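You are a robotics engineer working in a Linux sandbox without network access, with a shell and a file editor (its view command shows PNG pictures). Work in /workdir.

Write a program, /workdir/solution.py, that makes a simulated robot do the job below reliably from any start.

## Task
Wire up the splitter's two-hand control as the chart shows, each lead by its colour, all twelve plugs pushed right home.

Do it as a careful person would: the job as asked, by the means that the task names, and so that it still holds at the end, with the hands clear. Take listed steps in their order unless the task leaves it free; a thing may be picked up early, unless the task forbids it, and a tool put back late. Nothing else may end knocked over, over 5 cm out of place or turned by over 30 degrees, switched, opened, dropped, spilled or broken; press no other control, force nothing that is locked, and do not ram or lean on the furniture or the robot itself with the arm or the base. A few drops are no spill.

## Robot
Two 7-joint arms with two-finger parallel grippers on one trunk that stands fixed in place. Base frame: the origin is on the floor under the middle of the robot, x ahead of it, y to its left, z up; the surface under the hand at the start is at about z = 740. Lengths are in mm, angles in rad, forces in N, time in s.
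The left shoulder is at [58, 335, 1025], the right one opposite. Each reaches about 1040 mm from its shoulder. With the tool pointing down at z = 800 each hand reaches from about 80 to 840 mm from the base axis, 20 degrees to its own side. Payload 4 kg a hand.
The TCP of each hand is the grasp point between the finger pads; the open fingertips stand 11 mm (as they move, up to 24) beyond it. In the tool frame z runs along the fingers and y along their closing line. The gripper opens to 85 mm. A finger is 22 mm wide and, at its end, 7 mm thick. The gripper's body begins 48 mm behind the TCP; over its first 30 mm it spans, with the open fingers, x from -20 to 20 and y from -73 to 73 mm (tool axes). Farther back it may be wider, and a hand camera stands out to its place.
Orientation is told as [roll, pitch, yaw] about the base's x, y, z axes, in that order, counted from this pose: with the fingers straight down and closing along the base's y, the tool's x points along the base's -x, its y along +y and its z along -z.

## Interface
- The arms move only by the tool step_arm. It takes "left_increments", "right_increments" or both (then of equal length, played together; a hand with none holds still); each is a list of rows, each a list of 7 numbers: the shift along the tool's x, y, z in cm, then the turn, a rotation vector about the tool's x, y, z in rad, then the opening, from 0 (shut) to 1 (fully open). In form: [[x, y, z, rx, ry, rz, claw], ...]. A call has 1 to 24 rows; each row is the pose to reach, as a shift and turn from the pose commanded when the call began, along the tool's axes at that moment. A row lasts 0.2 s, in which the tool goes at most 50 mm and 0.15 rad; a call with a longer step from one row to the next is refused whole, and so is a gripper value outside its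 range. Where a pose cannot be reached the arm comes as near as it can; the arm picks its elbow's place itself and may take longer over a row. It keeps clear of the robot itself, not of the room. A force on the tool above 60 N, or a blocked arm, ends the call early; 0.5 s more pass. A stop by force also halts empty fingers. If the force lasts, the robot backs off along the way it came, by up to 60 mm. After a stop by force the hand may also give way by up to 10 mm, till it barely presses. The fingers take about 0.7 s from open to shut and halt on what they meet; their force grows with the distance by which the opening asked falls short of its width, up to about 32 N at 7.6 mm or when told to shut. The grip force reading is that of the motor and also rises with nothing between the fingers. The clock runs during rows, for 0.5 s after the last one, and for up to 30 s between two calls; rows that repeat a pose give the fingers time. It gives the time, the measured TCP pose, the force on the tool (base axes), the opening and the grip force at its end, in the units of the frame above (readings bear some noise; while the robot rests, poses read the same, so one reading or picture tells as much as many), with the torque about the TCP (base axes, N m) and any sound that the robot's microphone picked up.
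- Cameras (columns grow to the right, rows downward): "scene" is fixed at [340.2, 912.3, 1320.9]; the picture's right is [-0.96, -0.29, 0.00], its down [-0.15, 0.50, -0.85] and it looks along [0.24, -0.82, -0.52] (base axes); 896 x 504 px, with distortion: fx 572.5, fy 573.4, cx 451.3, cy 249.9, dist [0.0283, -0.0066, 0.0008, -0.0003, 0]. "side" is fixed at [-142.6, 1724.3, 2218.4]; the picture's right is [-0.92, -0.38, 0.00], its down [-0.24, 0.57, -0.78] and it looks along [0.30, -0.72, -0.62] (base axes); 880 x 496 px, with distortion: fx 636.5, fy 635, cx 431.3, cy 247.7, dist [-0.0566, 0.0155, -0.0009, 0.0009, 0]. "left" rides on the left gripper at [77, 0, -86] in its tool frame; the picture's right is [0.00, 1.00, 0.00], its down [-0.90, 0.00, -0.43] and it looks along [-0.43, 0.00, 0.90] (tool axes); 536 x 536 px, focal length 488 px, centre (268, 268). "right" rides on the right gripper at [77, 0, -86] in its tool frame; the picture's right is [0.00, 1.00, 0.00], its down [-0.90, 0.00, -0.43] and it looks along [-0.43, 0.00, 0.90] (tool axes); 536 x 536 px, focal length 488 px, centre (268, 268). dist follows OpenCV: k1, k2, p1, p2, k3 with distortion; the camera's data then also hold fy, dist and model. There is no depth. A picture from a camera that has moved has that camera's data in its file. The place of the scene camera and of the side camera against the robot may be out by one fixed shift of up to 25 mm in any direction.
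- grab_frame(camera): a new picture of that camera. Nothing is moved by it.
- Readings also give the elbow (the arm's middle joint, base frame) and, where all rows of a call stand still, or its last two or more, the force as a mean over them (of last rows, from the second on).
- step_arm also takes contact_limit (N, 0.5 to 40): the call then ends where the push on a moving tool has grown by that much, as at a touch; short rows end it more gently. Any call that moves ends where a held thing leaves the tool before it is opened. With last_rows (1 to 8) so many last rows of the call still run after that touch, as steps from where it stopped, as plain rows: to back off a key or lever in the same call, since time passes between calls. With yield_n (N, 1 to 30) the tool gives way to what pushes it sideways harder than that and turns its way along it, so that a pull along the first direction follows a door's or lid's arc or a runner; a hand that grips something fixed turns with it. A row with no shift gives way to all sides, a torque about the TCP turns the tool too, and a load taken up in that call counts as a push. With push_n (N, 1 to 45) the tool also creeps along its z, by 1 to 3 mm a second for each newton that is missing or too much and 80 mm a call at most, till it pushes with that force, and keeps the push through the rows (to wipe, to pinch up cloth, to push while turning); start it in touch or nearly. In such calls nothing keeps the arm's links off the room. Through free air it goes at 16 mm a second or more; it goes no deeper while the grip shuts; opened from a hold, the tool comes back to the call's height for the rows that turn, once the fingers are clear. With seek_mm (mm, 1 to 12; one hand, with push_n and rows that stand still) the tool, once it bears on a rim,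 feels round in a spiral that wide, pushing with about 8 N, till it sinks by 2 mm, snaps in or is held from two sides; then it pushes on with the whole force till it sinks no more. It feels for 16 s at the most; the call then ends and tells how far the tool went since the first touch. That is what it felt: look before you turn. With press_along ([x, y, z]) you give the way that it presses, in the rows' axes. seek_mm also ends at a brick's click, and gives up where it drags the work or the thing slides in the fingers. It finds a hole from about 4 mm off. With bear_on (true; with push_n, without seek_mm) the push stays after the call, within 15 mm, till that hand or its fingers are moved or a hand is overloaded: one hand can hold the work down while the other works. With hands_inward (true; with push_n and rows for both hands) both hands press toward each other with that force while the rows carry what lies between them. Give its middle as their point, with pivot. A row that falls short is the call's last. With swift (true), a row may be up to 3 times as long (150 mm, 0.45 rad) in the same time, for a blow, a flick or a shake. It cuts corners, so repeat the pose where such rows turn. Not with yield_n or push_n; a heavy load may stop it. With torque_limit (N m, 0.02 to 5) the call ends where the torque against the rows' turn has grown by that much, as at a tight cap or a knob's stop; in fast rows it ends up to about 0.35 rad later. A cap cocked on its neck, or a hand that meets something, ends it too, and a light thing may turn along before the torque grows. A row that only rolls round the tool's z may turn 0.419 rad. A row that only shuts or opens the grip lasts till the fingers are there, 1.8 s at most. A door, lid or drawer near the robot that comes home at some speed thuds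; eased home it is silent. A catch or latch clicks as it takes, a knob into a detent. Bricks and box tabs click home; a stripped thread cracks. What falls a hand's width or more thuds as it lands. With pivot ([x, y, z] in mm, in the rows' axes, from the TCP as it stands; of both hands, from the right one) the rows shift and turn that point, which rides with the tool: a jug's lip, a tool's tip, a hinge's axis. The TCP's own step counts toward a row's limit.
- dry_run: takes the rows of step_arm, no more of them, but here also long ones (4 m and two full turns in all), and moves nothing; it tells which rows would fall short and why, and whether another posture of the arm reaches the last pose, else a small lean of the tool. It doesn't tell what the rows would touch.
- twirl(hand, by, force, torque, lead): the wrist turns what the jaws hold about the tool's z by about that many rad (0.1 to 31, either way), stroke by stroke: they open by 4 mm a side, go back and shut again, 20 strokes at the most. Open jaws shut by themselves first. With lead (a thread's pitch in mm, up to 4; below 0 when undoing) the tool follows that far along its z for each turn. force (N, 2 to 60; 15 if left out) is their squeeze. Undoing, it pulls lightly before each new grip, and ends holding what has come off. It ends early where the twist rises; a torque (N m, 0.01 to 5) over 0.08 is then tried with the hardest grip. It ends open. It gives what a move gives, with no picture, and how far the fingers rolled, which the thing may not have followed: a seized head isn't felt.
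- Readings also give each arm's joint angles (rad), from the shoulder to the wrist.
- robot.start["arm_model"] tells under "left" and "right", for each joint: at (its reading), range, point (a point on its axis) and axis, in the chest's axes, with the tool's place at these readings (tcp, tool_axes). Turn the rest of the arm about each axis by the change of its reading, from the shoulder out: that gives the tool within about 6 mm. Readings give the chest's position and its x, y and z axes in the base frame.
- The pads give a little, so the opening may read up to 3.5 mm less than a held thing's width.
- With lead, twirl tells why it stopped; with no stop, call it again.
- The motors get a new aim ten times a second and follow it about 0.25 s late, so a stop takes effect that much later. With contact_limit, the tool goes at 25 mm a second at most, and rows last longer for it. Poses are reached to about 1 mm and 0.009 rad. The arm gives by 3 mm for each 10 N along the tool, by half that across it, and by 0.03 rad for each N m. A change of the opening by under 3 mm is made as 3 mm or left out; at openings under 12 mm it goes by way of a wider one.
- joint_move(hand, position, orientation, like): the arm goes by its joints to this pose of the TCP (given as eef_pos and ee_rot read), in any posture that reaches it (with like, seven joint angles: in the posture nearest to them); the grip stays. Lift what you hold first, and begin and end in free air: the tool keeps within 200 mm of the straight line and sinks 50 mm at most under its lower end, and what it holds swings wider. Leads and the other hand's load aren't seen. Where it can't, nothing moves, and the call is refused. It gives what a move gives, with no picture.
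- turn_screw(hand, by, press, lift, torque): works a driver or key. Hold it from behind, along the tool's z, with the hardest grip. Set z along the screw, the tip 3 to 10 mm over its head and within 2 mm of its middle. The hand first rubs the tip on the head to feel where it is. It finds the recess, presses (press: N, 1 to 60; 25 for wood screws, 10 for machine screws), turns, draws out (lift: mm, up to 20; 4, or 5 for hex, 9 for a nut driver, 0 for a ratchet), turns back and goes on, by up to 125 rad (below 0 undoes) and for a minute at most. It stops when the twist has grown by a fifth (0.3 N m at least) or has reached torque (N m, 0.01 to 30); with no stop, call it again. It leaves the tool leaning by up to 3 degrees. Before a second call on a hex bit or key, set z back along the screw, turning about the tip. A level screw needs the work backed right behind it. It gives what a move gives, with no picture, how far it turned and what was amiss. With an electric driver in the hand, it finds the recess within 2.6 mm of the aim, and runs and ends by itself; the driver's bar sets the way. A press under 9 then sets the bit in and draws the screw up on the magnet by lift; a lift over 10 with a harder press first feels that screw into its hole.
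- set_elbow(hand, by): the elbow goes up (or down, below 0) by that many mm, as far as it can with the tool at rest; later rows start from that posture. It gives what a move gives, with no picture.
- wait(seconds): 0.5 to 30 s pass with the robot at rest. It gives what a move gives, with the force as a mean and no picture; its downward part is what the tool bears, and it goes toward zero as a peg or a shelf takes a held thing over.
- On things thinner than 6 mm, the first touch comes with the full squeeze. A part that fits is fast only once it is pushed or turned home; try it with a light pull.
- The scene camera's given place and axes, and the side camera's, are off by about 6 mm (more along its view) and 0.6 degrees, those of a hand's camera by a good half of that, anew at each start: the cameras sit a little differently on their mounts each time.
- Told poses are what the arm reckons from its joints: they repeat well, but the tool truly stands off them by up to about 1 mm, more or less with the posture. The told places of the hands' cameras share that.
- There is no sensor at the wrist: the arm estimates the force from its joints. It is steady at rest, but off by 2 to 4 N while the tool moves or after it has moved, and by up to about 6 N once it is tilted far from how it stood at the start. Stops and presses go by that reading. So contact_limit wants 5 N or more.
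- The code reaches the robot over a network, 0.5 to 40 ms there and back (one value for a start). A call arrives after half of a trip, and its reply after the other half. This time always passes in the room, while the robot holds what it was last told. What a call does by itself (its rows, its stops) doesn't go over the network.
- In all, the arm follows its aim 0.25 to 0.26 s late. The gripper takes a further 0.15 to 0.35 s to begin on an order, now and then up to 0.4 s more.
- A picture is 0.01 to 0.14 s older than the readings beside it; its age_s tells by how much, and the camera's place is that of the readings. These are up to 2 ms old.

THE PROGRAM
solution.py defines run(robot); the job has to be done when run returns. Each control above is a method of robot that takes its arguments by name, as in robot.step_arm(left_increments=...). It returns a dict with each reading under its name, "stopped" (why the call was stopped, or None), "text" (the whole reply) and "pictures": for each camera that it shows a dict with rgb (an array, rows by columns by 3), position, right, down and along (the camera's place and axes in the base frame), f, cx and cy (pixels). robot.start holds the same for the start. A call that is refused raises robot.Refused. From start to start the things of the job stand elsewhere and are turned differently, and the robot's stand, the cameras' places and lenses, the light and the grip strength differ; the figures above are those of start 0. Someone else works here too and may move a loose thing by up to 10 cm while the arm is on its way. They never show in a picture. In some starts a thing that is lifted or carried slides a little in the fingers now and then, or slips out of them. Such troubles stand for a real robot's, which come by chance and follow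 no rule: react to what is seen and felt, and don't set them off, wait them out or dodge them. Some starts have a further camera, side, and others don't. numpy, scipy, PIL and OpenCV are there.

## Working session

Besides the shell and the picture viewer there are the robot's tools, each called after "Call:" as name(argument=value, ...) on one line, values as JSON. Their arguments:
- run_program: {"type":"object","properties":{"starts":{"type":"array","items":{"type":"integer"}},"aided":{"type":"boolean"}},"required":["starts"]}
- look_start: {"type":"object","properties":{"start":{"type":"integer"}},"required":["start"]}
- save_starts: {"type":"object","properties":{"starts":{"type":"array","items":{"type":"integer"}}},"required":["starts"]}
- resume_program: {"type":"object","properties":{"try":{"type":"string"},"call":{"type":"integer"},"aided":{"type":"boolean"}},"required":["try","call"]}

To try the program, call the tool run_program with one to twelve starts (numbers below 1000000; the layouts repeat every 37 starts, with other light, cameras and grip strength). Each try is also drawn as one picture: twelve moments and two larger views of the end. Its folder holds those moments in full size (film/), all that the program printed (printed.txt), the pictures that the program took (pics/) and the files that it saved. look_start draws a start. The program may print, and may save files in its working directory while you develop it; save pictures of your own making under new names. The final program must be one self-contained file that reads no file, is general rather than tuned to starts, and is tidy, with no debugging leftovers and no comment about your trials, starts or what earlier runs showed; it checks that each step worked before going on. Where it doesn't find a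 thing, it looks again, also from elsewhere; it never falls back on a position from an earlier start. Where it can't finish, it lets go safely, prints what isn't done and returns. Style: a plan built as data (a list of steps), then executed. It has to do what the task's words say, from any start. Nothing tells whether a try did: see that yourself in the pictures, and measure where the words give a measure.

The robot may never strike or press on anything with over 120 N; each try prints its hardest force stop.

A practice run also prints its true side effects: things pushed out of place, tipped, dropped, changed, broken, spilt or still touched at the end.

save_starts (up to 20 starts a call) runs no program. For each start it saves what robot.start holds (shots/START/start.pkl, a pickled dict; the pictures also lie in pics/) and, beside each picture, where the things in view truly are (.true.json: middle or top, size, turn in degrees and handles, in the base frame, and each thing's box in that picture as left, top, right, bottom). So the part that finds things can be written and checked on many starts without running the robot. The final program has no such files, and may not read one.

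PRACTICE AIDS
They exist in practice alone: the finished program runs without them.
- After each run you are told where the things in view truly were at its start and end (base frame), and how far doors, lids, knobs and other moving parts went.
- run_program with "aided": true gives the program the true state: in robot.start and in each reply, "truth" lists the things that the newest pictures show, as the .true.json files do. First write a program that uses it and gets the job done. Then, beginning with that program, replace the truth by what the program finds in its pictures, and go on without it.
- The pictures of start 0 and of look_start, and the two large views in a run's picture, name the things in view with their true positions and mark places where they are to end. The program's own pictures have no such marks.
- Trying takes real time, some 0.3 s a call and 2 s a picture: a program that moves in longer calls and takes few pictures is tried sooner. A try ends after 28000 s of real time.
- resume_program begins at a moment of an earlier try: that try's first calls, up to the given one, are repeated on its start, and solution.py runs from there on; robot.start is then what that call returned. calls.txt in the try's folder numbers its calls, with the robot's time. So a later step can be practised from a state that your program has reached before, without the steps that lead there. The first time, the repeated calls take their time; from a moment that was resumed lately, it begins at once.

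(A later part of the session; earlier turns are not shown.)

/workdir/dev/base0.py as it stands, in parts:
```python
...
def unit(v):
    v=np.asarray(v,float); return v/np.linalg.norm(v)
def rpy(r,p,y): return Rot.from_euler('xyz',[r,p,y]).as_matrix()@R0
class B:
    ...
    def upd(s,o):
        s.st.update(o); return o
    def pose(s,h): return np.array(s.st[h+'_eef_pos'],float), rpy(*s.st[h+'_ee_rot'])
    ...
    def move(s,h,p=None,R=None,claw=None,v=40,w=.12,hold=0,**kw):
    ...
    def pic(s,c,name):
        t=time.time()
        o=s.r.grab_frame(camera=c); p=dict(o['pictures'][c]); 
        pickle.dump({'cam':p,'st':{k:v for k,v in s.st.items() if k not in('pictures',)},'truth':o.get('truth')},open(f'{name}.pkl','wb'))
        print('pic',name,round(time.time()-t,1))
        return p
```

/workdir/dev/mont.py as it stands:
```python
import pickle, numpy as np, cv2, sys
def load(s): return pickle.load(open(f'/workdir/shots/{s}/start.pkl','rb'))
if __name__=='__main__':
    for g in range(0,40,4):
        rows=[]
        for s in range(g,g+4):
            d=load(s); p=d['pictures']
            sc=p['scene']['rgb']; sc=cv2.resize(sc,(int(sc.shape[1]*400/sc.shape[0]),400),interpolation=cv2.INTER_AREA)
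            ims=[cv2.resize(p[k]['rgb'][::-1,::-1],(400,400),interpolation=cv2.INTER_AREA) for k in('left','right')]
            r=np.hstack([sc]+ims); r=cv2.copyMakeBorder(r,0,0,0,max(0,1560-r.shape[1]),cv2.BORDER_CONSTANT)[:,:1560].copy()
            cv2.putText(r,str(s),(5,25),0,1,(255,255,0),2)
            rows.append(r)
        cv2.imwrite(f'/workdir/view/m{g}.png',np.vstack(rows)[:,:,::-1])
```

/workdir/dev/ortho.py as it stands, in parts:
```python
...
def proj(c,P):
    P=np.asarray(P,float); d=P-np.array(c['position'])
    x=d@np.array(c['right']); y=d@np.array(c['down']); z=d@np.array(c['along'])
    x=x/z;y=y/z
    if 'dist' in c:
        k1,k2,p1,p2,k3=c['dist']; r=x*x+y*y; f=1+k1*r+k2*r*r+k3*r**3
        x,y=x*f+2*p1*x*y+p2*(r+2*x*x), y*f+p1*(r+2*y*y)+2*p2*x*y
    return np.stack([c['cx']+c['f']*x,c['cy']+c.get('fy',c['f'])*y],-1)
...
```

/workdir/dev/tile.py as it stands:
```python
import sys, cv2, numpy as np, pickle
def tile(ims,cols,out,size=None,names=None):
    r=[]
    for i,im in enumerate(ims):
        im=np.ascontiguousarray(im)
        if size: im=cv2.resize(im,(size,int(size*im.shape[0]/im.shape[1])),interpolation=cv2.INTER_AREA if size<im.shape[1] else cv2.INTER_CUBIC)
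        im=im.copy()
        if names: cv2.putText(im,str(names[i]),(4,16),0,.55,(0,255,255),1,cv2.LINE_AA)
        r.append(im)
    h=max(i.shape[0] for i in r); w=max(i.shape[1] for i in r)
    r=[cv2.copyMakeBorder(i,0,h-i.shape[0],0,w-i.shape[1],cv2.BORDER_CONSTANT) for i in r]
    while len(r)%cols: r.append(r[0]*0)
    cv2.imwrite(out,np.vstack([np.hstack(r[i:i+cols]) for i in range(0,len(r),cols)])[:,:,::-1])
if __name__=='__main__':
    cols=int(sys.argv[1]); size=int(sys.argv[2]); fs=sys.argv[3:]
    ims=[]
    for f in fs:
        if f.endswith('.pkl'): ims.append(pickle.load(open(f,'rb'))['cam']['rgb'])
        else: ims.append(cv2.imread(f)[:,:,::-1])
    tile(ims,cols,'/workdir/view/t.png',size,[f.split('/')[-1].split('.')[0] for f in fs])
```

View /workdir/view/t.png

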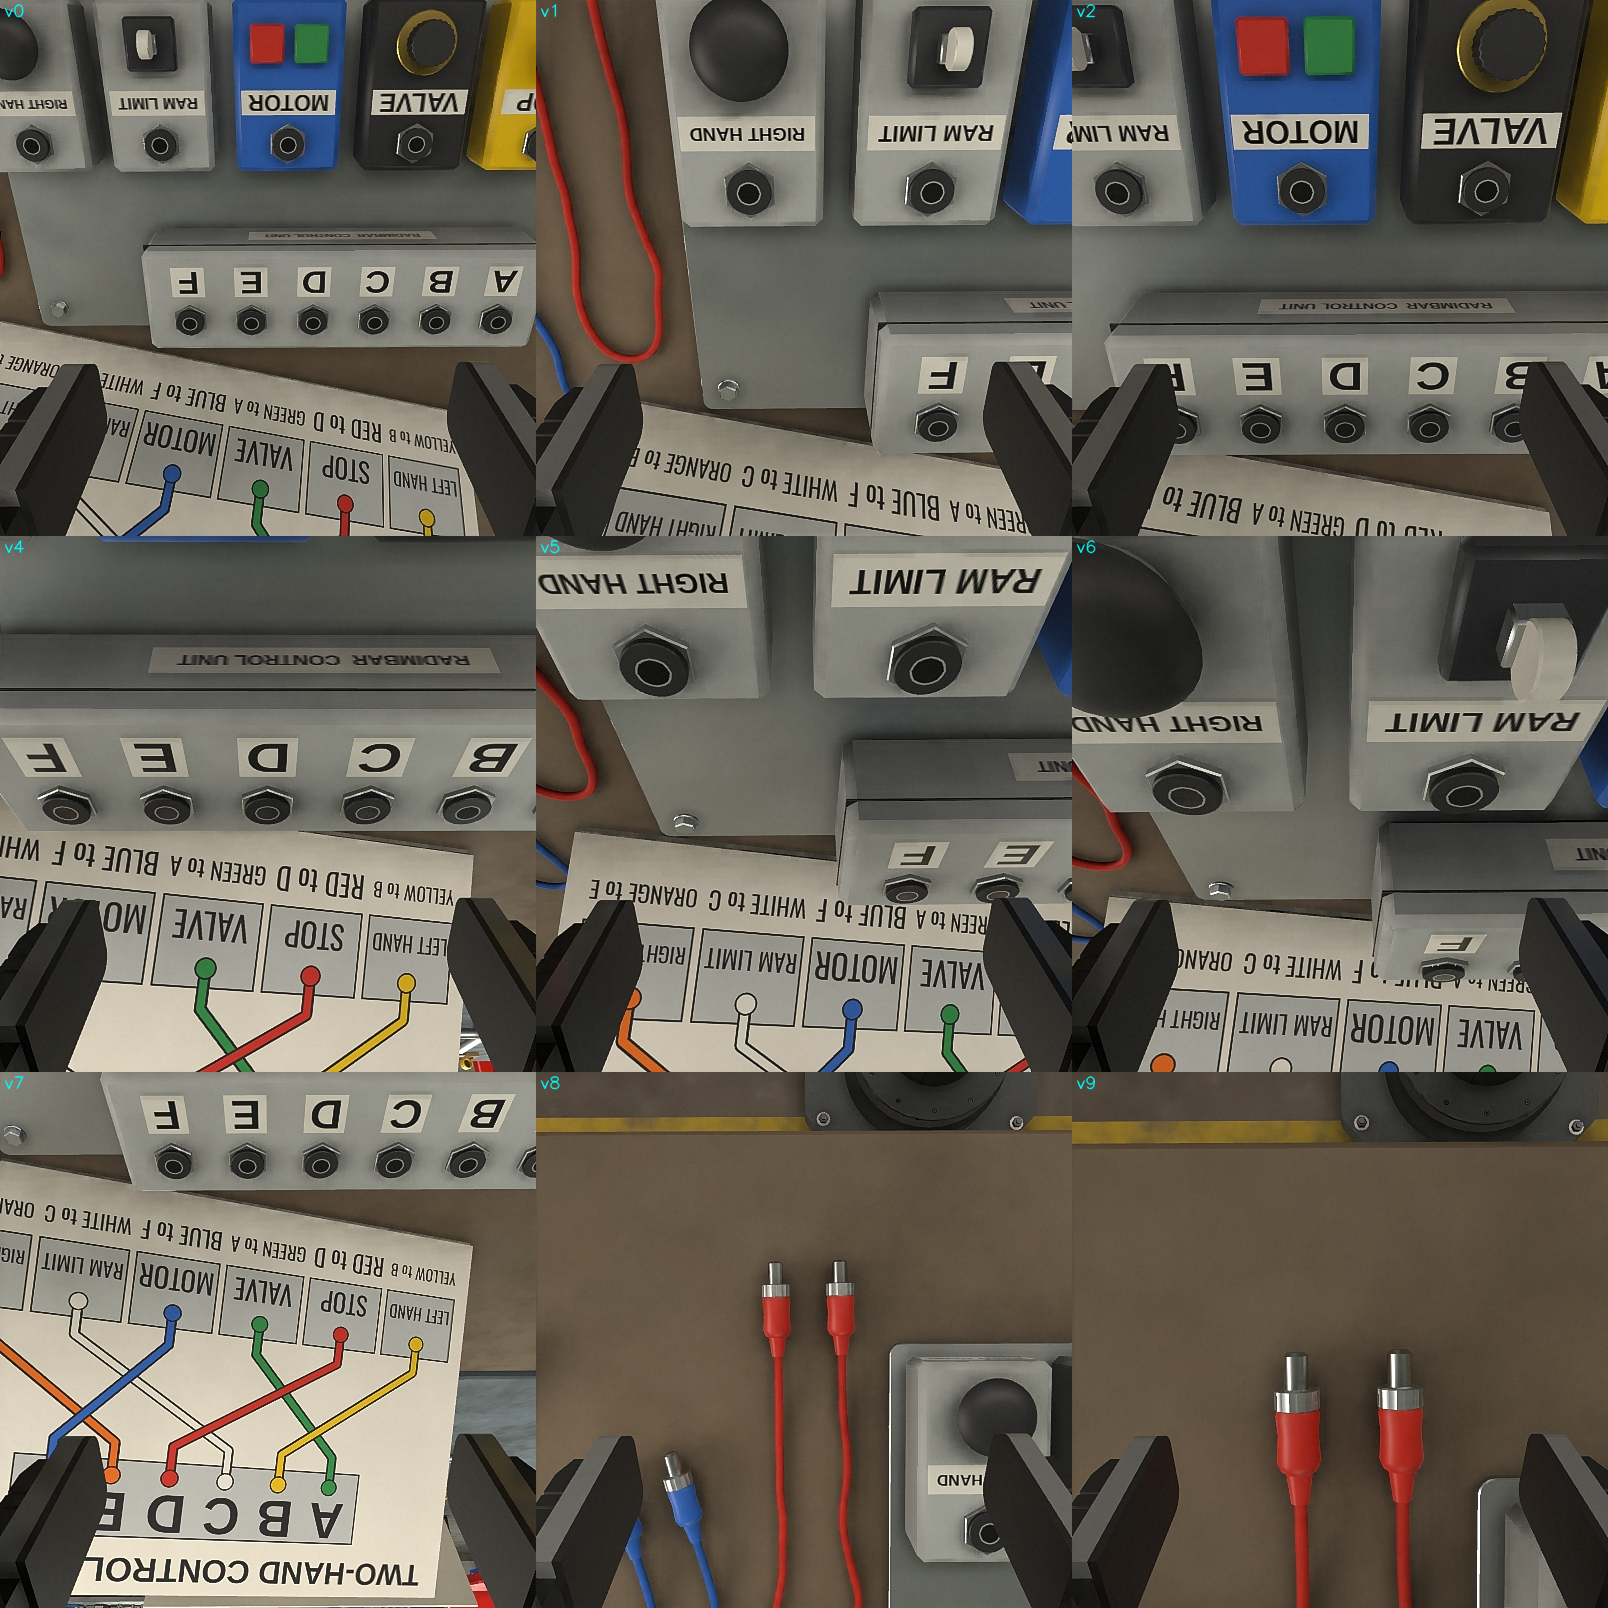

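```bash
cd /workdir; cat > dev/geo.py <<'E'
import pickle, numpy as np, cv2
from ortho import proj
def L(f): return pickle.load(open(f,'rb'))['cam']
def ray(c,u):
    d=np.array(c['along'])+np.array(c['right'])*(u[0]-c['cx'])/c['f']+np.array(c['down'])*(u[1]-c['cy'])/c['f']
    return np.array(c['position']),d/np.linalg.norm(d)
def tri(obs):
    A=np.zeros((3,3));b=np.zeros(3)
    for c,u in obs:
        o,d=ray(c,u); M=np.eye(3)-np.outer(d,d); A+=M;b+=M@o
    P=np.linalg.solve(A,b); return P.round(1),[np.round(proj(c,P)-u,1).tolist() for c,u in obs]
def onz(c,u,z):
    o,d=ray(c,u); return o+d*(z-o[2])/d[2]
def ortho(c,x0,x1,y0,y1,z,k):
    X,Y=np.meshgrid(np.arange(x1,x0,-1/k),np.arange(y1,y0,-1/k),indexing='ij')
    u=proj(c,np.stack([X,Y,X*0+z],-1)).astype(np.float32)
    return cv2.remap(c['rgb'],u[...,0],u[...,1],cv2.INTER_CUBIC)
E
cd dev; python3 -c "
from geo import *
V={i:L(f'../runs/003_start0/v{i}.pkl') for i in range(10)}
print('RH',tri([(V[0],(32,145)),(V[1],(748-536,192)),(V[5],(650-536,671-536)),(V[6],(1186-1072,796-536))]))
print('RL',tri([(V[0],(159,145)),(V[1],(932-536,192)),(V[2],(1116-1072,191)),(V[5],(926-536,669-536)),(V[6],(1465-1072,795-536))]))
print('MO',tri([(V[0],(288,145)),(V[2],(1302-1072,191))]))
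print('VA',tri([(V[0],(416,144)),(V[2],(1487-1072,190))]))
print('F',tri([(V[0],(190,323)),(V[1],(937-536,428)),(V[4],(63,813-536)),(V[7],(173,1166-1072))]))
print('E',tri([(V[0],(251,323)),(V[2],(1260-1072,430)),(V[4],(165,813-536)),(V[7],(247,1166-1072))]))
print('D',tri([(V[0],(313,323)),(V[2],(1345-1072,430)),(V[4],(267,813-536)),(V[7],(321,1166-1072))]))
print('C',tri([(V[0],(374,322)),(V[2],(1430-1072,430)),(V[4],(368,813-536)),(V[7],(395,1166-1072))]))
print('B',tri([(V[0],(436,322)),(V[4],(470,813-536)),(V[7],(468,1166-1072))]))
print('screw',tri([(V[0],(59,309)),(V[1],(728-536,390)),(V[5],(685-536,823-536))]))
print('roller',tri([(V[0],(144,44)),(V[1],(960-536,48))]))
print('RH label corner',tri([(V[1],(814-536,151)),(V[5],(746-536,608-536)),(V[6],(1278-1072,742-536))]))
print('F label corner',tri([(V[1],(919-536,356)),(V[0],(170,268)),(V[4],(2,738-536))]))
print('valve',tri([(V[0],(433,40)),(V[2],(1513-1072,40))]))
print('motorbtn',tri([(V[0],(266,43)),(V[2],(1262-1072,45))]))
print('chart blue dot',tri([(V[0],(172,473)),(V[5],(852-536,1010-536)),(V[7],(172,1313-1072))]))
print('chart yellow dot',tri([(V[0],(427,518)),(V[4],(406,983-536)),(V[7],(415,1344-1072))]))
print('chart corner',tri([(V[2],(1549-1072,512)),(V[4],(473,855-536)),(V[7],(472,1246-1072))]))
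print('tip',tri([(V[8],(775-536,1263-1072)),(V[9],(1296-1072,1353-1072))]))
from tile import tile
tile([ortho(V[9],440,520,-260,-200,747.5,8),ortho(V[1],560,600,-180,-140,787,12)],2,'../view/t.png')
"
```

```text
RH (array([ 583.1, -144.4,  784. ]), [[-0.4, -0.3], [-0.3, 0.1], [2.2, 1.1], [-0.9, -0.8]])
RL (array([582.7, -65.8, 784.7]), [[1.1, -0.8], [0.3, -0.5], [1.0, -1.1], [-1.0, 2.8], [-3.4, 1.2]])
MO (array([583.7,  12.2, 782.2]), [[0.2, 0.3], [-0.3, -0.4]])
VA (array([581.7,  89.1, 788.4]), [[0.9, -0.0], [-1.2, 0.0]])
F (array([698.8, -54. , 801.8]), [[-1.5, -0.5], [0.6, 0.1], [0.8, -0.7], [0.9, 0.9]])
E (array([699.2, -11.7, 801.7]), [[-0.1, -0.0], [-1.4, -1.5], [0.6, -0.0], [1.1, 1.3]])
D (array([699.5,  30.6, 801.2]), [[0.1, 0.1], [-0.9, -1.5], [-0.4, -0.0], [1.0, 1.2]])
C (array([698.3,  72.3, 802. ]), [[1.0, 0.4], [-1.1, -1.9], [-1.2, 0.6], [0.6, 0.6]])
B (array([697.9, 114.1, 801.9]), [[0.8, -0.2], [-3.0, 0.2], [1.3, -0.2]])
screw (array([ 720.5, -167.5,  746.4]), [[0.1, -0.0], [-0.4, -0.1], [0.3, 0.2]])
roller (array([526.9, -66.1, 799.6]), [[-0.0, -0.4], [-0.1, 0.7]])
RH label corner (array([ 566.7, -116.3,  778.6]), [[-0.3, -0.4], [-0.7, 1.4], [1.3, -0.7]])
F label corner (array([661. , -65.2, 794.9]), [[0.8, 1.2], [-1.0, -0.2], [0.9, -1.3]])
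valve (array([524.7,  63.4, 878.1]), [[0.1, -0.2], [-0.1, 0.4]])
motorbtn (array([526.9,  -1.3, 778.7]), [[0.0, 0.2], [-0.1, -0.3]])
chart blue dot (array([813.1, -71.2, 825.6]), [[-0.9, -0.2], [-0.5, 0.4], [1.3, -0.1]])
chart yellow dot (array([861.9, 123.3, 824.5]), [[-0.7, -0.3], [-0.6, -0.4], [1.1, 0.5]])
chart corner (array([829.7, 176. , 745.8]), [[-1.2, -0.6], [-0.4, -0.0], [1.3, 0.4]])
tip (array([ 454. , -244.8,  746.3]), [[0.4, 0.1], [-0.6, -0.1]])
```

View /workdir/view/t.png

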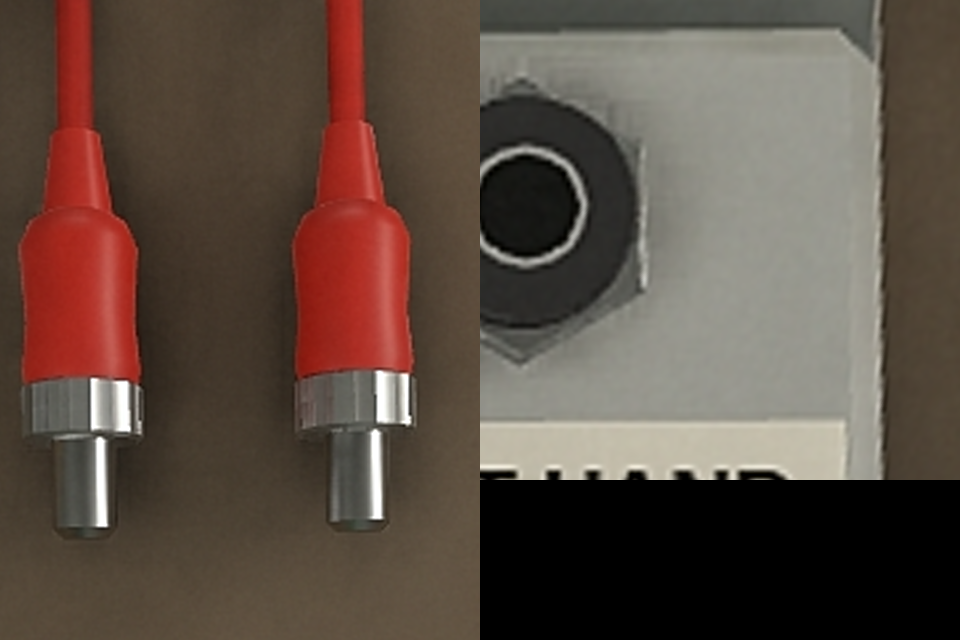

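```bash
cd /workdir; cat >> dev/base0.py <<'E'
UP=np.array([0,0,1.])
def frame(z,x):
    z=unit(z); x=unit(x-z*np.dot(x,z)); return np.stack([x,np.cross(z,x),z],1)
def pickR(a,phi):
    return frame(np.cos(phi)*a-np.sin(phi)*UP, np.sin(phi)*a+np.cos(phi)*UP)
def insR(yaw,phi): return rpy(0,-phi,yaw)
def look(pos,at,upv=UP):
    al=unit(np.asarray(at,float)-pos); dn=unit(-upv+al*np.dot(upv,al)); dn=-dn; ri=np.cross(dn,al)
    C=np.stack([ri,dn,al],1); T=np.array([[0,1,0],[-.9024,0,-.4308],[-.4308,0,.9024]]).T
    R=Rot.from_matrix(C@T.T).as_matrix(); return pos-R@np.array([77,0,-86.]),R
def tr(b,name):
    o=b.r.grab_frame(camera='scene')
    for t in o['truth'] if isinstance(o['truth'],list) else o['truth']['things']:
        if name in t['name']: print('   T',o['time'],t['name'],t['centre'],t.get('yaw'),t.get('tilt'),t.get('corners',''))
E
cat dev/base0.py > solution.py; cat >> solution.py <<'E'
def run(robot):
    b=B(robot)
    print(str(robot.start['truth'])[:300])
    phi=np.radians(50)
    a=np.array([-1,-.017,0]); tip=np.array([452.,-246.3,747.5])
    R=pickR(a,phi); g=tip-a*33
    low=23.8*np.sin(phi)+11*np.cos(phi)
    ft=g.copy(); ft[2]=740+1+11*np.cos(phi); ft=ft+a*6
    p=ft-R[:,2]*23.8
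    b.move('right',p+[0,0,60],R,claw=28/85); b.pic('right','v0')
    b.move('right',p+[0,0,10],R)
    b.move('right',p,R,v=5,contact_limit=6); b.pic('right','v1')
    b.move('right',claw=0,hold=3); b.pic('right','v2'); tr(b,'red')
    b.move('right',p+[0,0,100],R,v=20); b.pic('right','v3'); b.pic('scene','s0'); tr(b,'red')
    b.move('right',[480,-246,1000],rpy(0,0,0),v=20); b.pic('scene','s1'); tr(b,'red')
    q,Q=look(np.array([400,150,1000.]),[520,-150,1000]); b.move('left',q,Q)
    b.move('right',[520,-150,1200],insR(0,phi),v=20); b.pic('right','v4'); b.pic('scene','s2'); b.pic('left','l0')
    for i in range(8):
        tr(b,'red plug'); robot.wait(seconds=.5)
    b.pic('left','l1')
    for i in range(4):
        tr(b,'red plug'); robot.wait(seconds=2)
    b.pic('side','s3')
E
```

```text
(no output)
```

Call:
run_program(starts=[0], aided=true)

```text
start 0: the program crashed; ended at 6 s after 8 calls; force stops 0; side effects: hc red b is still touched; picture: runs/004_start0/film.png
truly, at the start (base frame, mm): green lead middle [605.0, 405.0, 743.0]; green plug middle [479.0, 420.0, 747.0], turned -89.0 degrees; green plug middle [479.0, 386.0, 747.0], turned -89.0 degrees; yellow lead middle [621.0, -466.0, 743.0]; yellow plug middle [514.0, -397.0, 747.0], turned -116.0 degrees; yellow plug middle [499.0, -427.0, 747.0], turned -116.0 degrees; white lead middle [740.0, 292.0, 743.0]; white plug middle [630.0, 337.0, 747.0], turned -123.0 degrees; white plug middle [612.0, 308.0, 747.0], turned -123.0 degrees; red lead middle [602.0, -226.0, 743.0]; red plug middle [476.0, -212.0, 747.0], turned -89.0 degrees; red plug middle [476.0, -246.0, 747.0], turned -89.0 degrees; orange lead middle [725.0, 529.0, 743.0]; orange plug middle [604.0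, 487.0, 747.0], turned -64.0 degrees; orange plug middle [620.0, 457.0, 747.0], turned -64.0 degrees; blue lead middle [706.0, -290.0, 743.0]
truly, at the end (base frame, mm): green lead middle [605.0, 405.0, 743.0]; green plug middle [479.0, 420.0, 747.0], turned -89.0 degrees; green plug middle [479.0, 386.0, 747.0], turned -89.0 degrees; yellow lead middle [621.0, -466.0, 743.0]; yellow plug middle [514.0, -397.0, 747.0], turned -116.0 degrees; yellow plug middle [499.0, -427.0, 747.0], turned -116.0 degrees; white lead middle [740.0, 292.0, 743.0]; white plug middle [630.0, 337.0, 747.0], turned -123.0 degrees; white plug middle [612.0, 308.0, 747.0], turned -123.0 degrees; red lead middle [602.0, -226.0, 743.0]; red plug middle [476.0, -212.0, 747.0], turned -89.0 degrees; red plug middle [476.0, -246.0, 747.0], turned -89.0 degrees; orange lead middle [725.0, 529.0, 743.0]; orange plug middle [604.0, 487.0, 747.0], turned -64.0 degrees; orange plug middle [620.0, 457.0, 747.0], turned -64.0 degrees; blue lead middle [706.0, -290.0, 743.0]
[{'name': 'green lead', 'centre': [605.0, 405.0, 743.0], 'corners': [[695.0, 393.0, 742.0], [693.0, 417.0, 742.0], [502.0, 420.0, 747.0], [502.0, 386.0, 747.0]], 'top_z': 747.0}, {'name': 'green plug', 'centre': [479.0, 420.0, 747.0], 'size': [15.0, 15.0, 50.0], 'yaw': -89.0, 'tilt': 90, 'foot_top_z
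move right t=1.9 rt=1.1 to [ 494.3 -245.6  826.3] err [ 0.4  0.4 -0.5] 0.006 F [-0.9, 2.2, 0.6] op 27.8 0.0 stop None pics []
pic v0 0.4
move right t=2.9 rt=0.6 to [ 494.3 -245.6  776.3] err [-0.2 -0.3 -0.2] 0.004 F [-0.4, 0.2, 0.6] op 27.8 0.1 stop None pics []
move right t=3.8 rt=0.5 to [ 494.3 -245.6  766.3] err [ 1.  -0.   0.7] 0.006 F [-0.6, 1.2, 0.7] op 27.8 0.0 stop None pics []
pic v1 0.4
move right t=5.7 rt=1.6 to [ 495.3 -245.6  767. ] err [0. 0. 0.] 0.009 F [-1.0, 1.3, 0.3] op 14.4 32.1 stop None pics []
pic v2 0.7
Traceback (most recent call last):
  File "solution.py", line 62, in run
    b.move('right',claw=0,hold=3); b.pic('right','v2'); tr(b,'red')
                                                        ~~^^^^^^^^^
  File "solution.py", line 49, in tr
    if name in t['name']: print('   T',o['time'],t['name'],t['centre'],t.get('yaw'),t.get('tilt'),t.get('corners',''))
                                       ~^^^^^^^^
KeyError: 'time'
```

```bash
cd /workdir; sed -i "s/o\['time'\],t\['name'\]/b.st['time'],t['name']/" dev/base0.py solution.py; sed -i "s/robot.wait(seconds=\(.*\))/b.upd(robot.wait(seconds=\1))/" solution.py
```

```text
(no output)
```

Call:
run_program(starts=[0], aided=true)

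```text
start 0: the program ran to its end; ended at 34 s after 46 calls; force stops 0; side effects: hc red b is still touched; picture: runs/005_start0/film.png
truly, at the start (base frame, mm): green lead middle [605.0, 405.0, 743.0]; green plug middle [479.0, 420.0, 747.0], turned -89.0 degrees; green plug middle [479.0, 386.0, 747.0], turned -89.0 degrees; yellow lead middle [621.0, -466.0, 743.0]; yellow plug middle [514.0, -397.0, 747.0], turned -116.0 degrees; yellow plug middle [499.0, -427.0, 747.0], turned -116.0 degrees; white lead middle [740.0, 292.0, 743.0]; white plug middle [630.0, 337.0, 747.0], turned -123.0 degrees; white plug middle [612.0, 308.0, 747.0], turned -123.0 degrees; red lead middle [602.0, -226.0, 743.0]; red plug middle [476.0, -212.0, 747.0], turned -89.0 degrees; red plug middle [476.0, -246.0, 747.0], turned -89.0 degrees; orange lead middle [725.0, 529.0, 743.0]; orange plug middle [604.0, 487.0, 747.0], turned -64.0 degrees; orange plug middle [620.0, 457.0, 747.0], turned -64.0 degrees; blue lead middle [706.0, -290.0, 743.0]
truly, at the end (base frame, mm): green lead middle [605.0, 405.0, 743.0]; green plug middle [479.0, 420.0, 747.0], turned -89.0 degrees; green plug middle [479.0, 386.0, 747.0], turned -89.0 degrees; yellow lead middle [621.0, -466.0, 743.0]; yellow plug middle [514.0, -397.0, 747.0], turned -116.0 degrees; yellow plug middle [499.0, -427.0, 747.0], turned -116.0 degrees; white lead middle [740.0, 292.0, 743.0]; white plug middle [630.0, 337.0, 747.0], turned -123.0 degrees; white plug middle [612.0, 308.0, 747.0], turned -123.0 degrees; red lead middle [579.0, -153.0, 1053.0]; red plug middle [580.0, -141.0, 829.0], turned 114.0 degrees; red plug middle [539.0, -151.0, 1182.0], turned -90.0 degrees;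 orange lead middle [725.0, 529.0, 743.0]; orange plug middle [604.0, 487.0, 747.0], turned -64.0 degrees; orange plug middle [620.0, 457.0, 747.0], turned -64.0 degrees; blue lead middle [706.0, -290.0, 743.0]
], [691.0, -213.0, 742.0], [499.0, -211.0, 747.0], [499.0, -246.0, 747.0]]
   T 5.9 red plug [476.0, -212.0, 747.0] -89.0 90 
   T 5.9 red plug [476.0, -246.0, 747.0] -89.0 90 
move right t=7.5 rt=2.5 to [ 494.3 -245.6  866.3] err [-0.1  0.5  0.4] 0.004 F [-0.3, 1.3, 0.1] op 14.4 32.3 stop None pics []
pic v3 0.4
pic s0 0.7
   T 7.5 red lead [596.0, -240.0, 778.0] None None [[679.0, -249.0, 756.0], [498.0, -207.0, 747.0], [499.0, -245.0, 847.0], [677.0, -272.0, 767.0]]
   T 7.5 red plug [475.0, -208.0, 747.0] -89.0 90 
   T 7.5 red plug [476.0, -245.0, 847.0] -89.0 90 
move right t=9.4 rt=3.2 to [ 480 -246 1000] err [ 0.4  0.4 -0.1] 0.009 F [0.8, -0.5, -1.7] op 14.4 32.0 stop None pics []
pic s1 0.7
   T 9.4 red lead [579.0, -232.0, 885.0] None None [[648.0, -240.0, 869.0], [492.0, -203.0, 761.0], [496.0, -246.0, 988.0], [649.0, -252.0, 887.0]]
   T 9.4 red plug [471.0, -203.0, 753.0] -140.0 68 
   T 9.4 red plug [479.0, -246.0, 973.0] -90.0 50 
move left t=12.8 rt=3.8 to [ 441.1   47.1 1032.4] err [-0.6 -0.4  0.8] 0.002 F [2.4, 2.8, -0.2] op 85.1 0.1 stop None pics []
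move right t=15.7 rt=5.2 to [ 520 -150 1200] err [-0.5  0.1  0.5] 0.006 F [2.4, -2.5, -2.7] op 14.4 32.0 stop None pics []
pic v4 0.8
pic s2 0.7
pic l0 0.4
   T 15.7 red plug [587.0, -130.0, 837.0] 117.0 3 
   T 15.7 red plug [539.0, -150.0, 1182.0] -90.0 1 
   T 16.8 red plug [573.0, -125.0, 834.0] 118.0 5 
   T 16.8 red plug [539.0, -151.0, 1182.0] -90.0 1 
   T 17.8 red plug [572.0, -135.0, 831.0] 115.0 4 
   T 17.8 red plug [539.0, -151.0, 1182.0] -90.0 1 
   T 18.9 red plug [580.0, -148.0, 830.0] 113.0 3 
   T 18.9 red plug [539.0, -151.0, 1182.0] -90.0 1 
   T 19.9 red plug [584.0, -146.0, 830.0] 114.0 2 
   T 19.9 red plug [539.0, -151.0, 1182.0] -90.0 1 
   T 20.9 red plug [582.0, -142.0, 829.0] 114.0 2 
   T 20.9 red plug [539.0, -151.0, 1182.0] -90.0 1 
   T 21.9 red plug [580.0, -141.0, 829.0] 114.0 2 
   T 21.9 red plug [539.0, -151.0, 1182.0] -90.0 1 
   T 23.0 red plug [580.0, -141.0, 829.0] 114.0 2 
   T 23.0 red plug [539.0, -151.0, 1182.0] -90.0 1 
pic l1 0.4
   T 24.0 red plug [580.0, -141.0, 829.0] 114.0 2 
   T 24.0 red plug [539.0, -151.0, 1182.0] -90.0 1 
   T 26.6 red plug [580.0, -141.0, 829.0] 114.0 2 
   T 26.6 red plug [539.0, -151.0, 1182.0] -90.0 1 
   T 29.1 red plug [580.0, -141.0, 829.0] 114.0 2 
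   T 29.1 red plug [539.0, -151.0, 1182.0] -90.0 1 
   T 31.6 red plug [580.0, -141.0, 829.0] 114.0 2 
   T 31.6 red plug [539.0, -151.0, 1182.0] -90.0 1 
pic s3 0.7
```

```bash
cd /workdir; python3 - <<'E'
import sys; sys.path.insert(0,'dev')
from geo import *; from tile import tile
d='runs/005_start0/'
g=lambda n:L(d+n+'.pkl')['rgb']
tile([g('v1'),g('v3'),g('v4'),g('s1')[0:400,300:700],g('s2')[0:400,300:700],g('l1')],3,'view/t.png',450,'v1 v3 v4 s1 s2 l1'.split())
E
```

```text
(no output)
```

View /workdir/view/t.png

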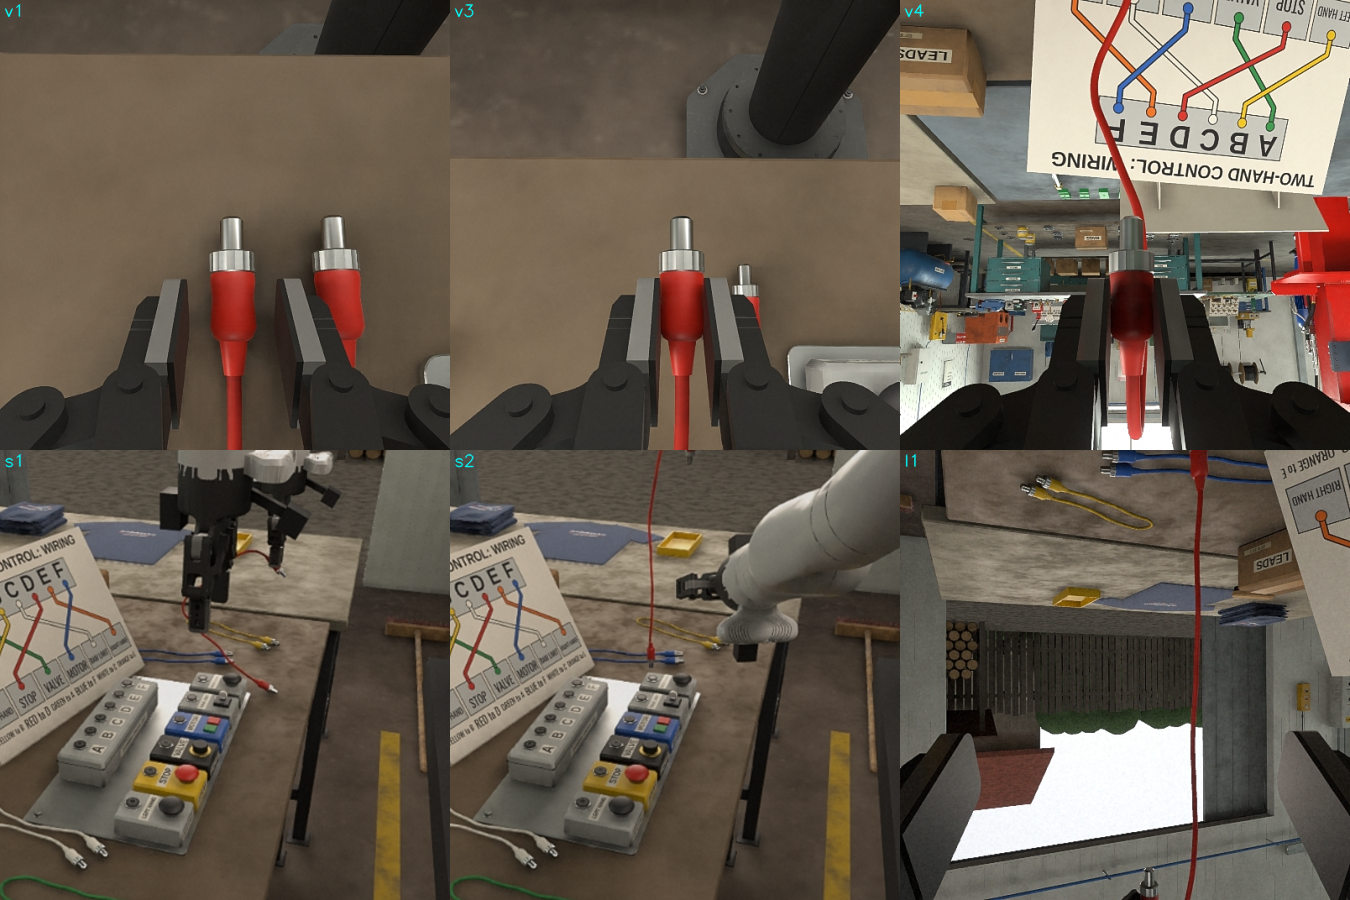

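```bash
cd /workdir; cat >> dev/base0.py <<'E'
def plugs(b,name,cam='scene'):
    o=b.r.grab_frame(camera=cam); out=[]
    for t in o['truth']:
        if t['name']==name+' plug':
            print('   T',b.st['time'],t['name'],t['centre'],t.get('yaw'),t.get('tilt')); out.append(np.array(t['centre']))
    return out
E
cat dev/base0.py > solution.py; cat >> solution.py <<'E'
def run(robot):
    b=B(robot); b.upd(robot.wait(seconds=.5)); b.claw['right']=0
    phi=np.radians(50); psi=np.radians(40)
    b.move('left',[400,150,1000],insR(-.5,psi),claw=50/85)
    b.move('right',[480,-40,1270],insR(0.3,phi),v=20)
    b.upd(robot.wait(seconds=6))
    P=sorted(plugs(b,'red'),key=lambda p:p[2]); c=P[0]
    p,R=b.pose('right'); inR=R.T@(P[1]-p); print(inR)
    R=insR(-.5,psi); g=c+[0,0,7]-R[:,2]*14; fw=unit(R[:,2]*[1,1,0])
    b.move('left',g-fw*70,R); b.pic('left','l0'); b.pic('scene','s0')
    b.move('left',g,R,v=15); b.pic('left','l1')
    b.move('left',claw=0,hold=2); b.pic('left','l2')
    P=sorted(plugs(b,'red'),key=lambda p:p[2]); p,R=b.pose('left'); inL=R.T@(P[0]-p); print(inL)
    b.move('left',[520,250,960],insR(-.3,psi),v=20) if 0 else None
    b.move('right',[540,-40,1100],insR(0.3,phi),v=20)
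    b.move('left',[520,220,960],insR(-.3,psi),v=20)
    D=np.array([699,30,801.5]); S=np.array([583,167.6,784.5])
    R=insR(0.3,phi); t=D+[0,0,25]-R@inR
    b.move('right',t+[0,0,80],R,v=20); b.pic('scene','s1')
    b.move('right',t+[0,0,6],R,v=20); b.pic('right','r0'); plugs(b,'red')
    for k in range(7):
        o=b.move('right',t+[0,0,2-3*k],R,v=3,hold=2); print([l for l in o['text'].split('\n') if 'sound' in l or 'hear' in l]); plugs(b,'red')
    b.pic('right','r1'); print(o['text'])
E
```

```text
(no output)
```

Call:
resume_program(try="005_start0", call=46, aided=true)

```text
start 0: the program ran to its end; ended at 74 s after 35 calls; force stops 0; side effects: hc red a is still touched; hc red b is still touched; picture: runs/006_start0/film.png
truly, at the start (base frame, mm): green lead middle [605.0, 405.0, 743.0]; green plug middle [479.0, 420.0, 747.0], turned -89.0 degrees; green plug middle [479.0, 386.0, 747.0], turned -89.0 degrees; yellow lead middle [621.0, -466.0, 743.0]; yellow plug middle [514.0, -397.0, 747.0], turned -116.0 degrees; yellow plug middle [499.0, -427.0, 747.0], turned -116.0 degrees; white lead middle [740.0, 292.0, 743.0]; white plug middle [630.0, 337.0, 747.0], turned -123.0 degrees; white plug middle [612.0, 308.0, 747.0], turned -123.0 degrees; red lead middle [602.0, -226.0, 743.0]; red plug middle [476.0, -212.0, 747.0], turned -89.0 degrees; red plug middle [476.0, -246.0, 747.0], turned -89.0 degrees; orange lead middle [725.0, 529.0, 743.0]; orange plug middle [604.0, 487.0, 747.0], turned -64.0 degrees; orange plug middle [620.0, 457.0, 747.0], turned -64.0 degrees; blue lead middle [706.0, -290.0, 743.0]
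truly, at the end (base frame, mm): green lead middle [605.0, 405.0, 743.0]; green plug middle [479.0, 420.0, 747.0], turned -89.0 degrees; green plug middle [479.0, 386.0, 747.0], turned -89.0 degrees; yellow lead middle [621.0, -466.0, 743.0]; yellow plug middle [499.0, -427.0, 747.0], turned -116.0 degrees; white lead middle [740.0, 292.0, 743.0]; white plug middle [630.0, 337.0, 747.0], turned -123.0 degrees; white plug middle [612.0, 308.0, 747.0], turned -123.0 degrees; red lead middle [643.0, 150.0, 901.0]; red plug middle [529.0, 217.0, 942.0], turned 141.0 degrees; red plug middle [700.0, 30.0, 818.0], turned -72.0 degrees; orange lead middle [725.0, 529.0, 743.0]; orange plug middle [604.0, 487.0, 747.0], turned -64.0 degrees; orange plug middle [620.0, 457.0, 747.0], turned -64.0 degrees; blue lead middle [706.0, -290.0, 743.0]; wiring chart middle [871.0, -53.0, 873.0], turned -104.0 degrees
.0, 942.0] 141.0 1
   T 63.4 red plug [699.0, 30.0, 831.0] -73.0 1
move right t=64.5 rt=2.1 to [680.9  24.4 846.7] err [ 0.  -0.6  0.8] 0.007 F [1.7, -2.4, -1.8] op 14.4 31.2 stop None pics []
[]
   T 64.5 red plug [529.0, 217.0, 942.0] 141.0 1
   T 64.5 red plug [699.0, 29.0, 829.0] -73.0 1
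move right t=66.7 rt=2.5 to [680.9  24.4 843.7] err [ 0.  -0.5 -0.6] 0.008 F [1.2, -1.8, -0.1] op 14.4 31.8 stop None pics []
[]
   T 66.7 red plug [529.0, 217.0, 942.0] 141.0 1
   T 66.7 red plug [700.0, 30.0, 825.0] -73.0 1
move right t=67.8 rt=1.6 to [680.9  24.4 840.7] err [ 0.1 -0.1  0.3] 0.008 F [2.0, -3.8, -0.2] op 14.4 31.4 stop None pics []
[]
   T 67.8 red plug [529.0, 217.0, 942.0] 141.0 1
   T 67.8 red plug [699.0, 29.0, 823.0] -73.0 2
move right t=69.1 rt=1.5 to [680.9  24.4 837.7] err [ 0.2 -0.7  2.2] 0.006 F [1.3, -5.6, 3.0] op 14.4 32.0 stop None pics []
[]
   T 69.1 red plug [529.0, 217.0, 942.0] 141.0 1
   T 69.1 red plug [699.0, 29.0, 822.0] -73.0 1
move right t=70.5 rt=1.8 to [680.9  24.4 834.7] err [1.2 0.3 4.1] 0.008 F [0.8, -6.7, 7.3] op 14.4 32.1 stop None pics []
[]
   T 70.5 red plug [529.0, 217.0, 942.0] 141.0 1
   T 70.5 red plug [700.0, 30.0, 821.0] -73.0 3
move right t=72.0 rt=2.1 to [680.9  24.4 831.7] err [1.5 0.3 4.6] 0.008 F [2.3, -7.1, 10.6] op 14.8 32.1 stop None pics []
[]
   T 72.0 red plug [529.0, 217.0, 942.0] 141.0 1
   T 72.0 red plug [700.0, 30.0, 819.0] -72.0 5
move right t=73.6 rt=1.9 to [680.9  24.4 828.7] err [1.5 0.3 7.3] 0.017 F [2.4, -7.3, 18.8] op 14.8 31.5 stop None pics []
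[]
   T 73.6 red plug [529.0, 217.0, 942.0] 141.0 1
   T 73.6 red plug [700.0, 30.0, 818.0] -72.0 5
pic r1 0.4
time: 73.6
left_eef_pos: [520.1, 219.7, 959.9]
left_ee_rot: [0.0, -0.702, -0.307]
left_wrist_force: [0.6, 0.4, -1.6]
left_mean force: [0.57, 0.3, -1.58]
left_torque: [-0.17, 0.01, 0.08]
left_opening: 14.4
left_finger_force: 31.8
left_joint angles: [-0.824, 0.585, -1.405, 2.244, 1.656, 0.578, 1.707]
left_elbow: [206.2, 504.1, 1379.1]
right_eef_pos: [682.4, 24.7, 836.0]
right_ee_rot: [-0.002, -0.889, 0.297]
right_wrist_force: [2.4, -7.3, 18.8]
right_mean force: [2.39, -7.22, 18.35]
right_torque: [0.33, -0.09, 0.17]
right_opening: 14.8
right_finger_force: 31.5
right_joint angles: [0.295, 0.953, -0.539, 1.709, 2.224, 0.67, 0.958]
right_elbow: [388.0, -237.0, 1271.1]
right joints allow a turn about the tool's z of: [5.585, -3.316]
chest position: [-0.5, -0.2, 1024.7]
chest axes: [[1.0, 0.0, 0.0005], [0.0, 1.0, 0.0001], [-0.0005, -0.0001, 1.0]]
```

```bash
cd /workdir; grep -v "T " runs/006_start0/printed.txt | head -24 | cut -c1-150; python3 - <<'E'
import sys; sys.path.insert(0,'dev')
from geo import *; from tile import tile
d='runs/006_start0/'
g=lambda n:L(d+n+'.pkl')['rgb']
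import glob
f=sorted(glob.glob(d+'pics/*scene.png'))[-1]
tile([g('l0'),g('l2'),g('s0')[0:400,300:700],g('r0'),g('r1'),cv2.imread(f)[40:340,280:580,::-1]],3,'view/t.png',450,'l0 l2 s0 r0 r1 end'.split())
E
```

```text
move left t=37.2 rt=3.2 to [ 400  150 1000] err [ 0.1 -0.1 -1.6] 0.006 F [-0.2, 0.9, -1.3] op 50.3 0.0 stop None pics []
move right t=39.2 rt=2.8 to [ 480  -40 1270] err [ 1.   0.1 -1.1] 0.008 F [1.6, -2.9, -2.3] op 14.4 31.9 stop None pics []
[1.74881488e+00 1.65142674e-02 2.62408341e+01]
move left t=49.6 rt=4.8 to [465.7  22.9 914.7] err [-0.3  0.6  0.2] 0.004 F [1.9, 1.0, -1.0] op 50.3 0.1 stop None pics []
pic l0 0.5
pic s0 0.7
move left t=51.2 rt=1.6 to [527.1 -10.7 914.7] err [ 0.3  0.2 -0.5] 0.003 F [1.9, 1.7, -2.9] op 50.3 0.1 stop None pics []
pic l1 0.5
move left t=52.9 rt=1.9 to [527.4 -10.5 914.2] err [-0.1  0.2  0.2] 0.000 F [1.9, 1.8, -2.8] op 14.4 32.0 stop None pics []
pic l2 0.4
[ 4.96287752 -0.42033642 19.87795674]
move right t=56.1 rt=5.0 to [ 540  -40 1100] err [0.1 0.1 1.1] 0.003 F [1.8, -2.9, -1.6] op 14.4 31.7 stop None pics []
move left t=59.0 rt=4.7 to [520 220 960] err [0.4 0.5 0.1] 0.008 F [0.6, 0.0, -1.5] op 14.4 31.7 stop None pics []
move right t=61.9 rt=5.2 to [680.9  24.4 924.7] err [ 0.5 -0.1  0.8] 0.004 F [1.7, -3.3, -1.5] op 14.4 31.6 stop None pics []
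pic s1 0.8
move right t=63.4 rt=2.8 to [680.9  24.4 850.7] err [-0.3  0.6 -1.3] 0.008 F [1.0, -2.7, -0.5] op 14.4 31.9 stop None pics []
pic r0 0.6
move right t=64.5 rt=2.1 to [680.9  24.4 846.7] err [ 0.  -0.6  0.8] 0.007 F [1.7, -2.4, -1.8] op 14.4 31.2 stop None pics []
[]
move right t=66.7 rt=2.5 to [680.9  24.4 843.7] err [ 0.  -0.5 -0.6] 0.008 F [1.2, -1.8, -0.1] op 14.4 31.8 stop None pics []
[]
move right t=67.8 rt=1.6 to [680.9  24.4 840.7] err [ 0.1 -0.1  0.3] 0.008 F [2.0, -3.8, -0.2] op 14.4 31.4 stop None pics []
[]
move right t=69.1 rt=1.5 to [680.9  24.4 837.7] err [ 0.2 -0.7  2.2] 0.006 F [1.3, -5.6, 3.0] op 14.4 32.0 stop None pics []
```

View /workdir/view/t.png

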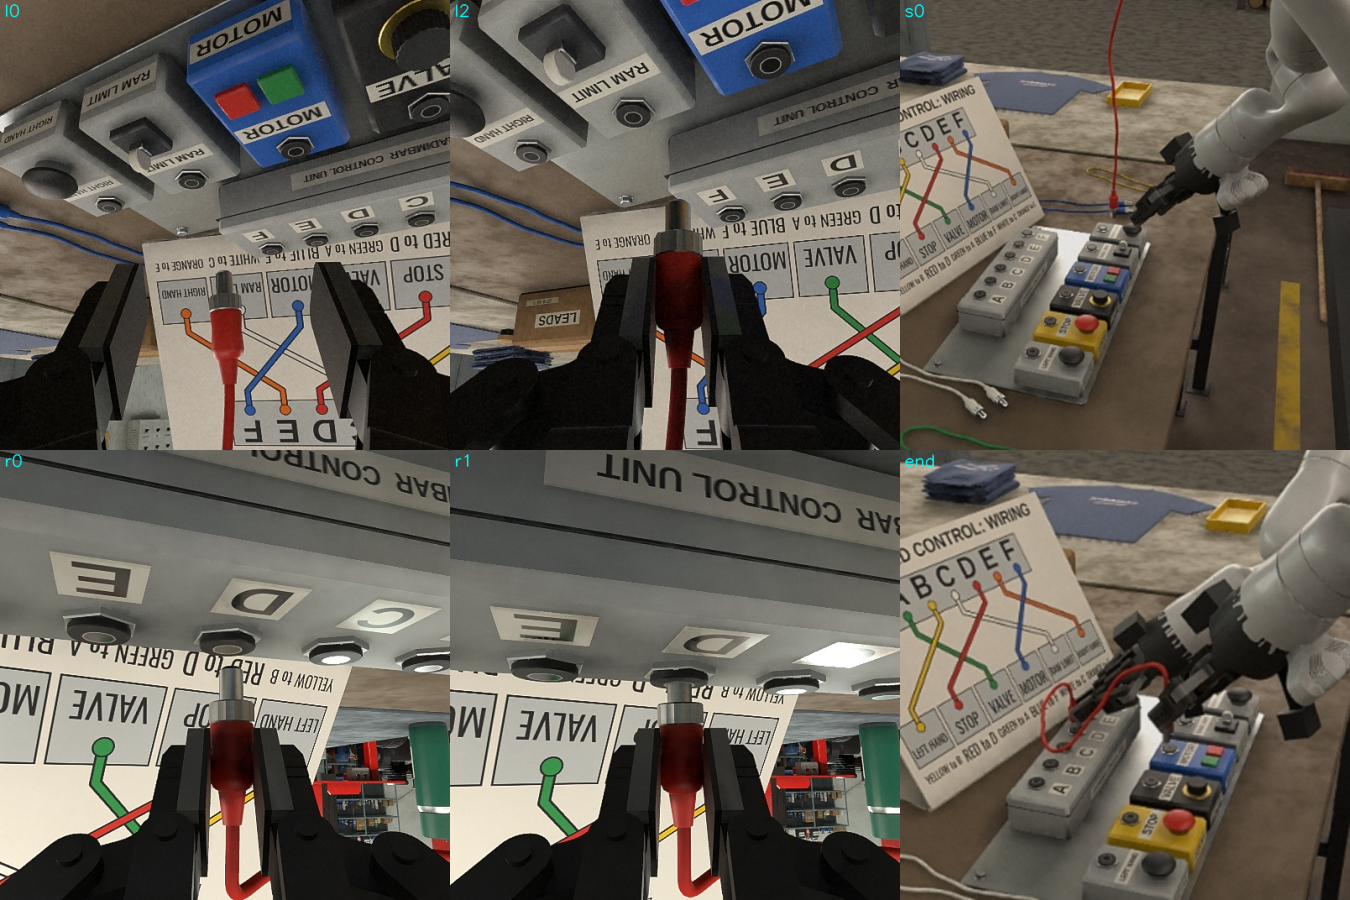

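```bash
cd /workdir; cat >> dev/base0.py <<'E'
def rel(b,h,d,n=1,hold=2,**kw):
    p,R=b.pose(h); v=R.T@np.asarray(d,float)/10
    rows=[[float(x) for x in v*k/n]+[0,0,0,b.claw[h]] for k in range(1,n+1)]; rows+=[rows[-1]]*hold
    o=b.upd(b.r.step_arm(**{h+'_increments':rows},**kw))
    print('rel',h,d,o['time'],o[h+'_eef_pos'],o[h+'_ee_rot'],o[h+'_wrist_force'],o[h+'_opening'],o['stopped'],{k:v for k,v in o.items() if not k.startswith(('left','right','chest')) and k not in('text','pictures','truth','time','stopped')})
    return o
E
cat dev/base0.py > solution.py; cat >> solution.py <<'E'
def run(robot):
    b=B(robot); b.upd(robot.wait(seconds=.5)); b.claw['right']=0; b.claw['left']=0
    phi=np.radians(50); psi=np.radians(40)
    for k in range(5):
        rel(b,'right',[0,0,-3]); plugs(b,'red'); b.pic('right',f'r{k}')
    rel(b,'right',[0,0,8]);
    b.move('right',claw=28/85,hold=2); plugs(b,'red'); b.pic('right','r5')
    p,R=b.pose('right'); b.move('right',p-R[:,2]*40,R,v=15); b.pic('right','r6');b.move('right',[480,-200,1000],R)
    q,Q=look(np.array([560,-30,860.]),[583,167,800]); b.move('right',q,Q,claw=1)
    inL=np.array([ 4.96287752,-0.42033642,19.87795674]); S=np.array([583,167.6,784.5])
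    R=insR(-.3,psi); t=S+[0,0,25]-R@inL
    b.move('left',t+[0,0,60],R,v=20)
    b.move('left',t+[0,0,5],R,v=20); b.pic('left','l0'); plugs(b,'red'); b.pic('right','x0')
    for k in range(9):
        rel(b,'left',[0,0,-3]); plugs(b,'red')
    b.pic('left','l1'); b.pic('right','x1')
    rel(b,'left',[0,0,8]);
    b.move('left',claw=28/85,hold=2)
    p,R=b.pose('left'); b.move('left',p-R[:,2]*40,R,v=15);b.move('left',[480,300,1000],R); plugs(b,'red')
    b.pic('right','x2'); b.move('right',[600,0,1000],rpy(0,0,0)); b.pic('right','x3'); b.pic('scene','s0')
E
```

```text
(no output)
```

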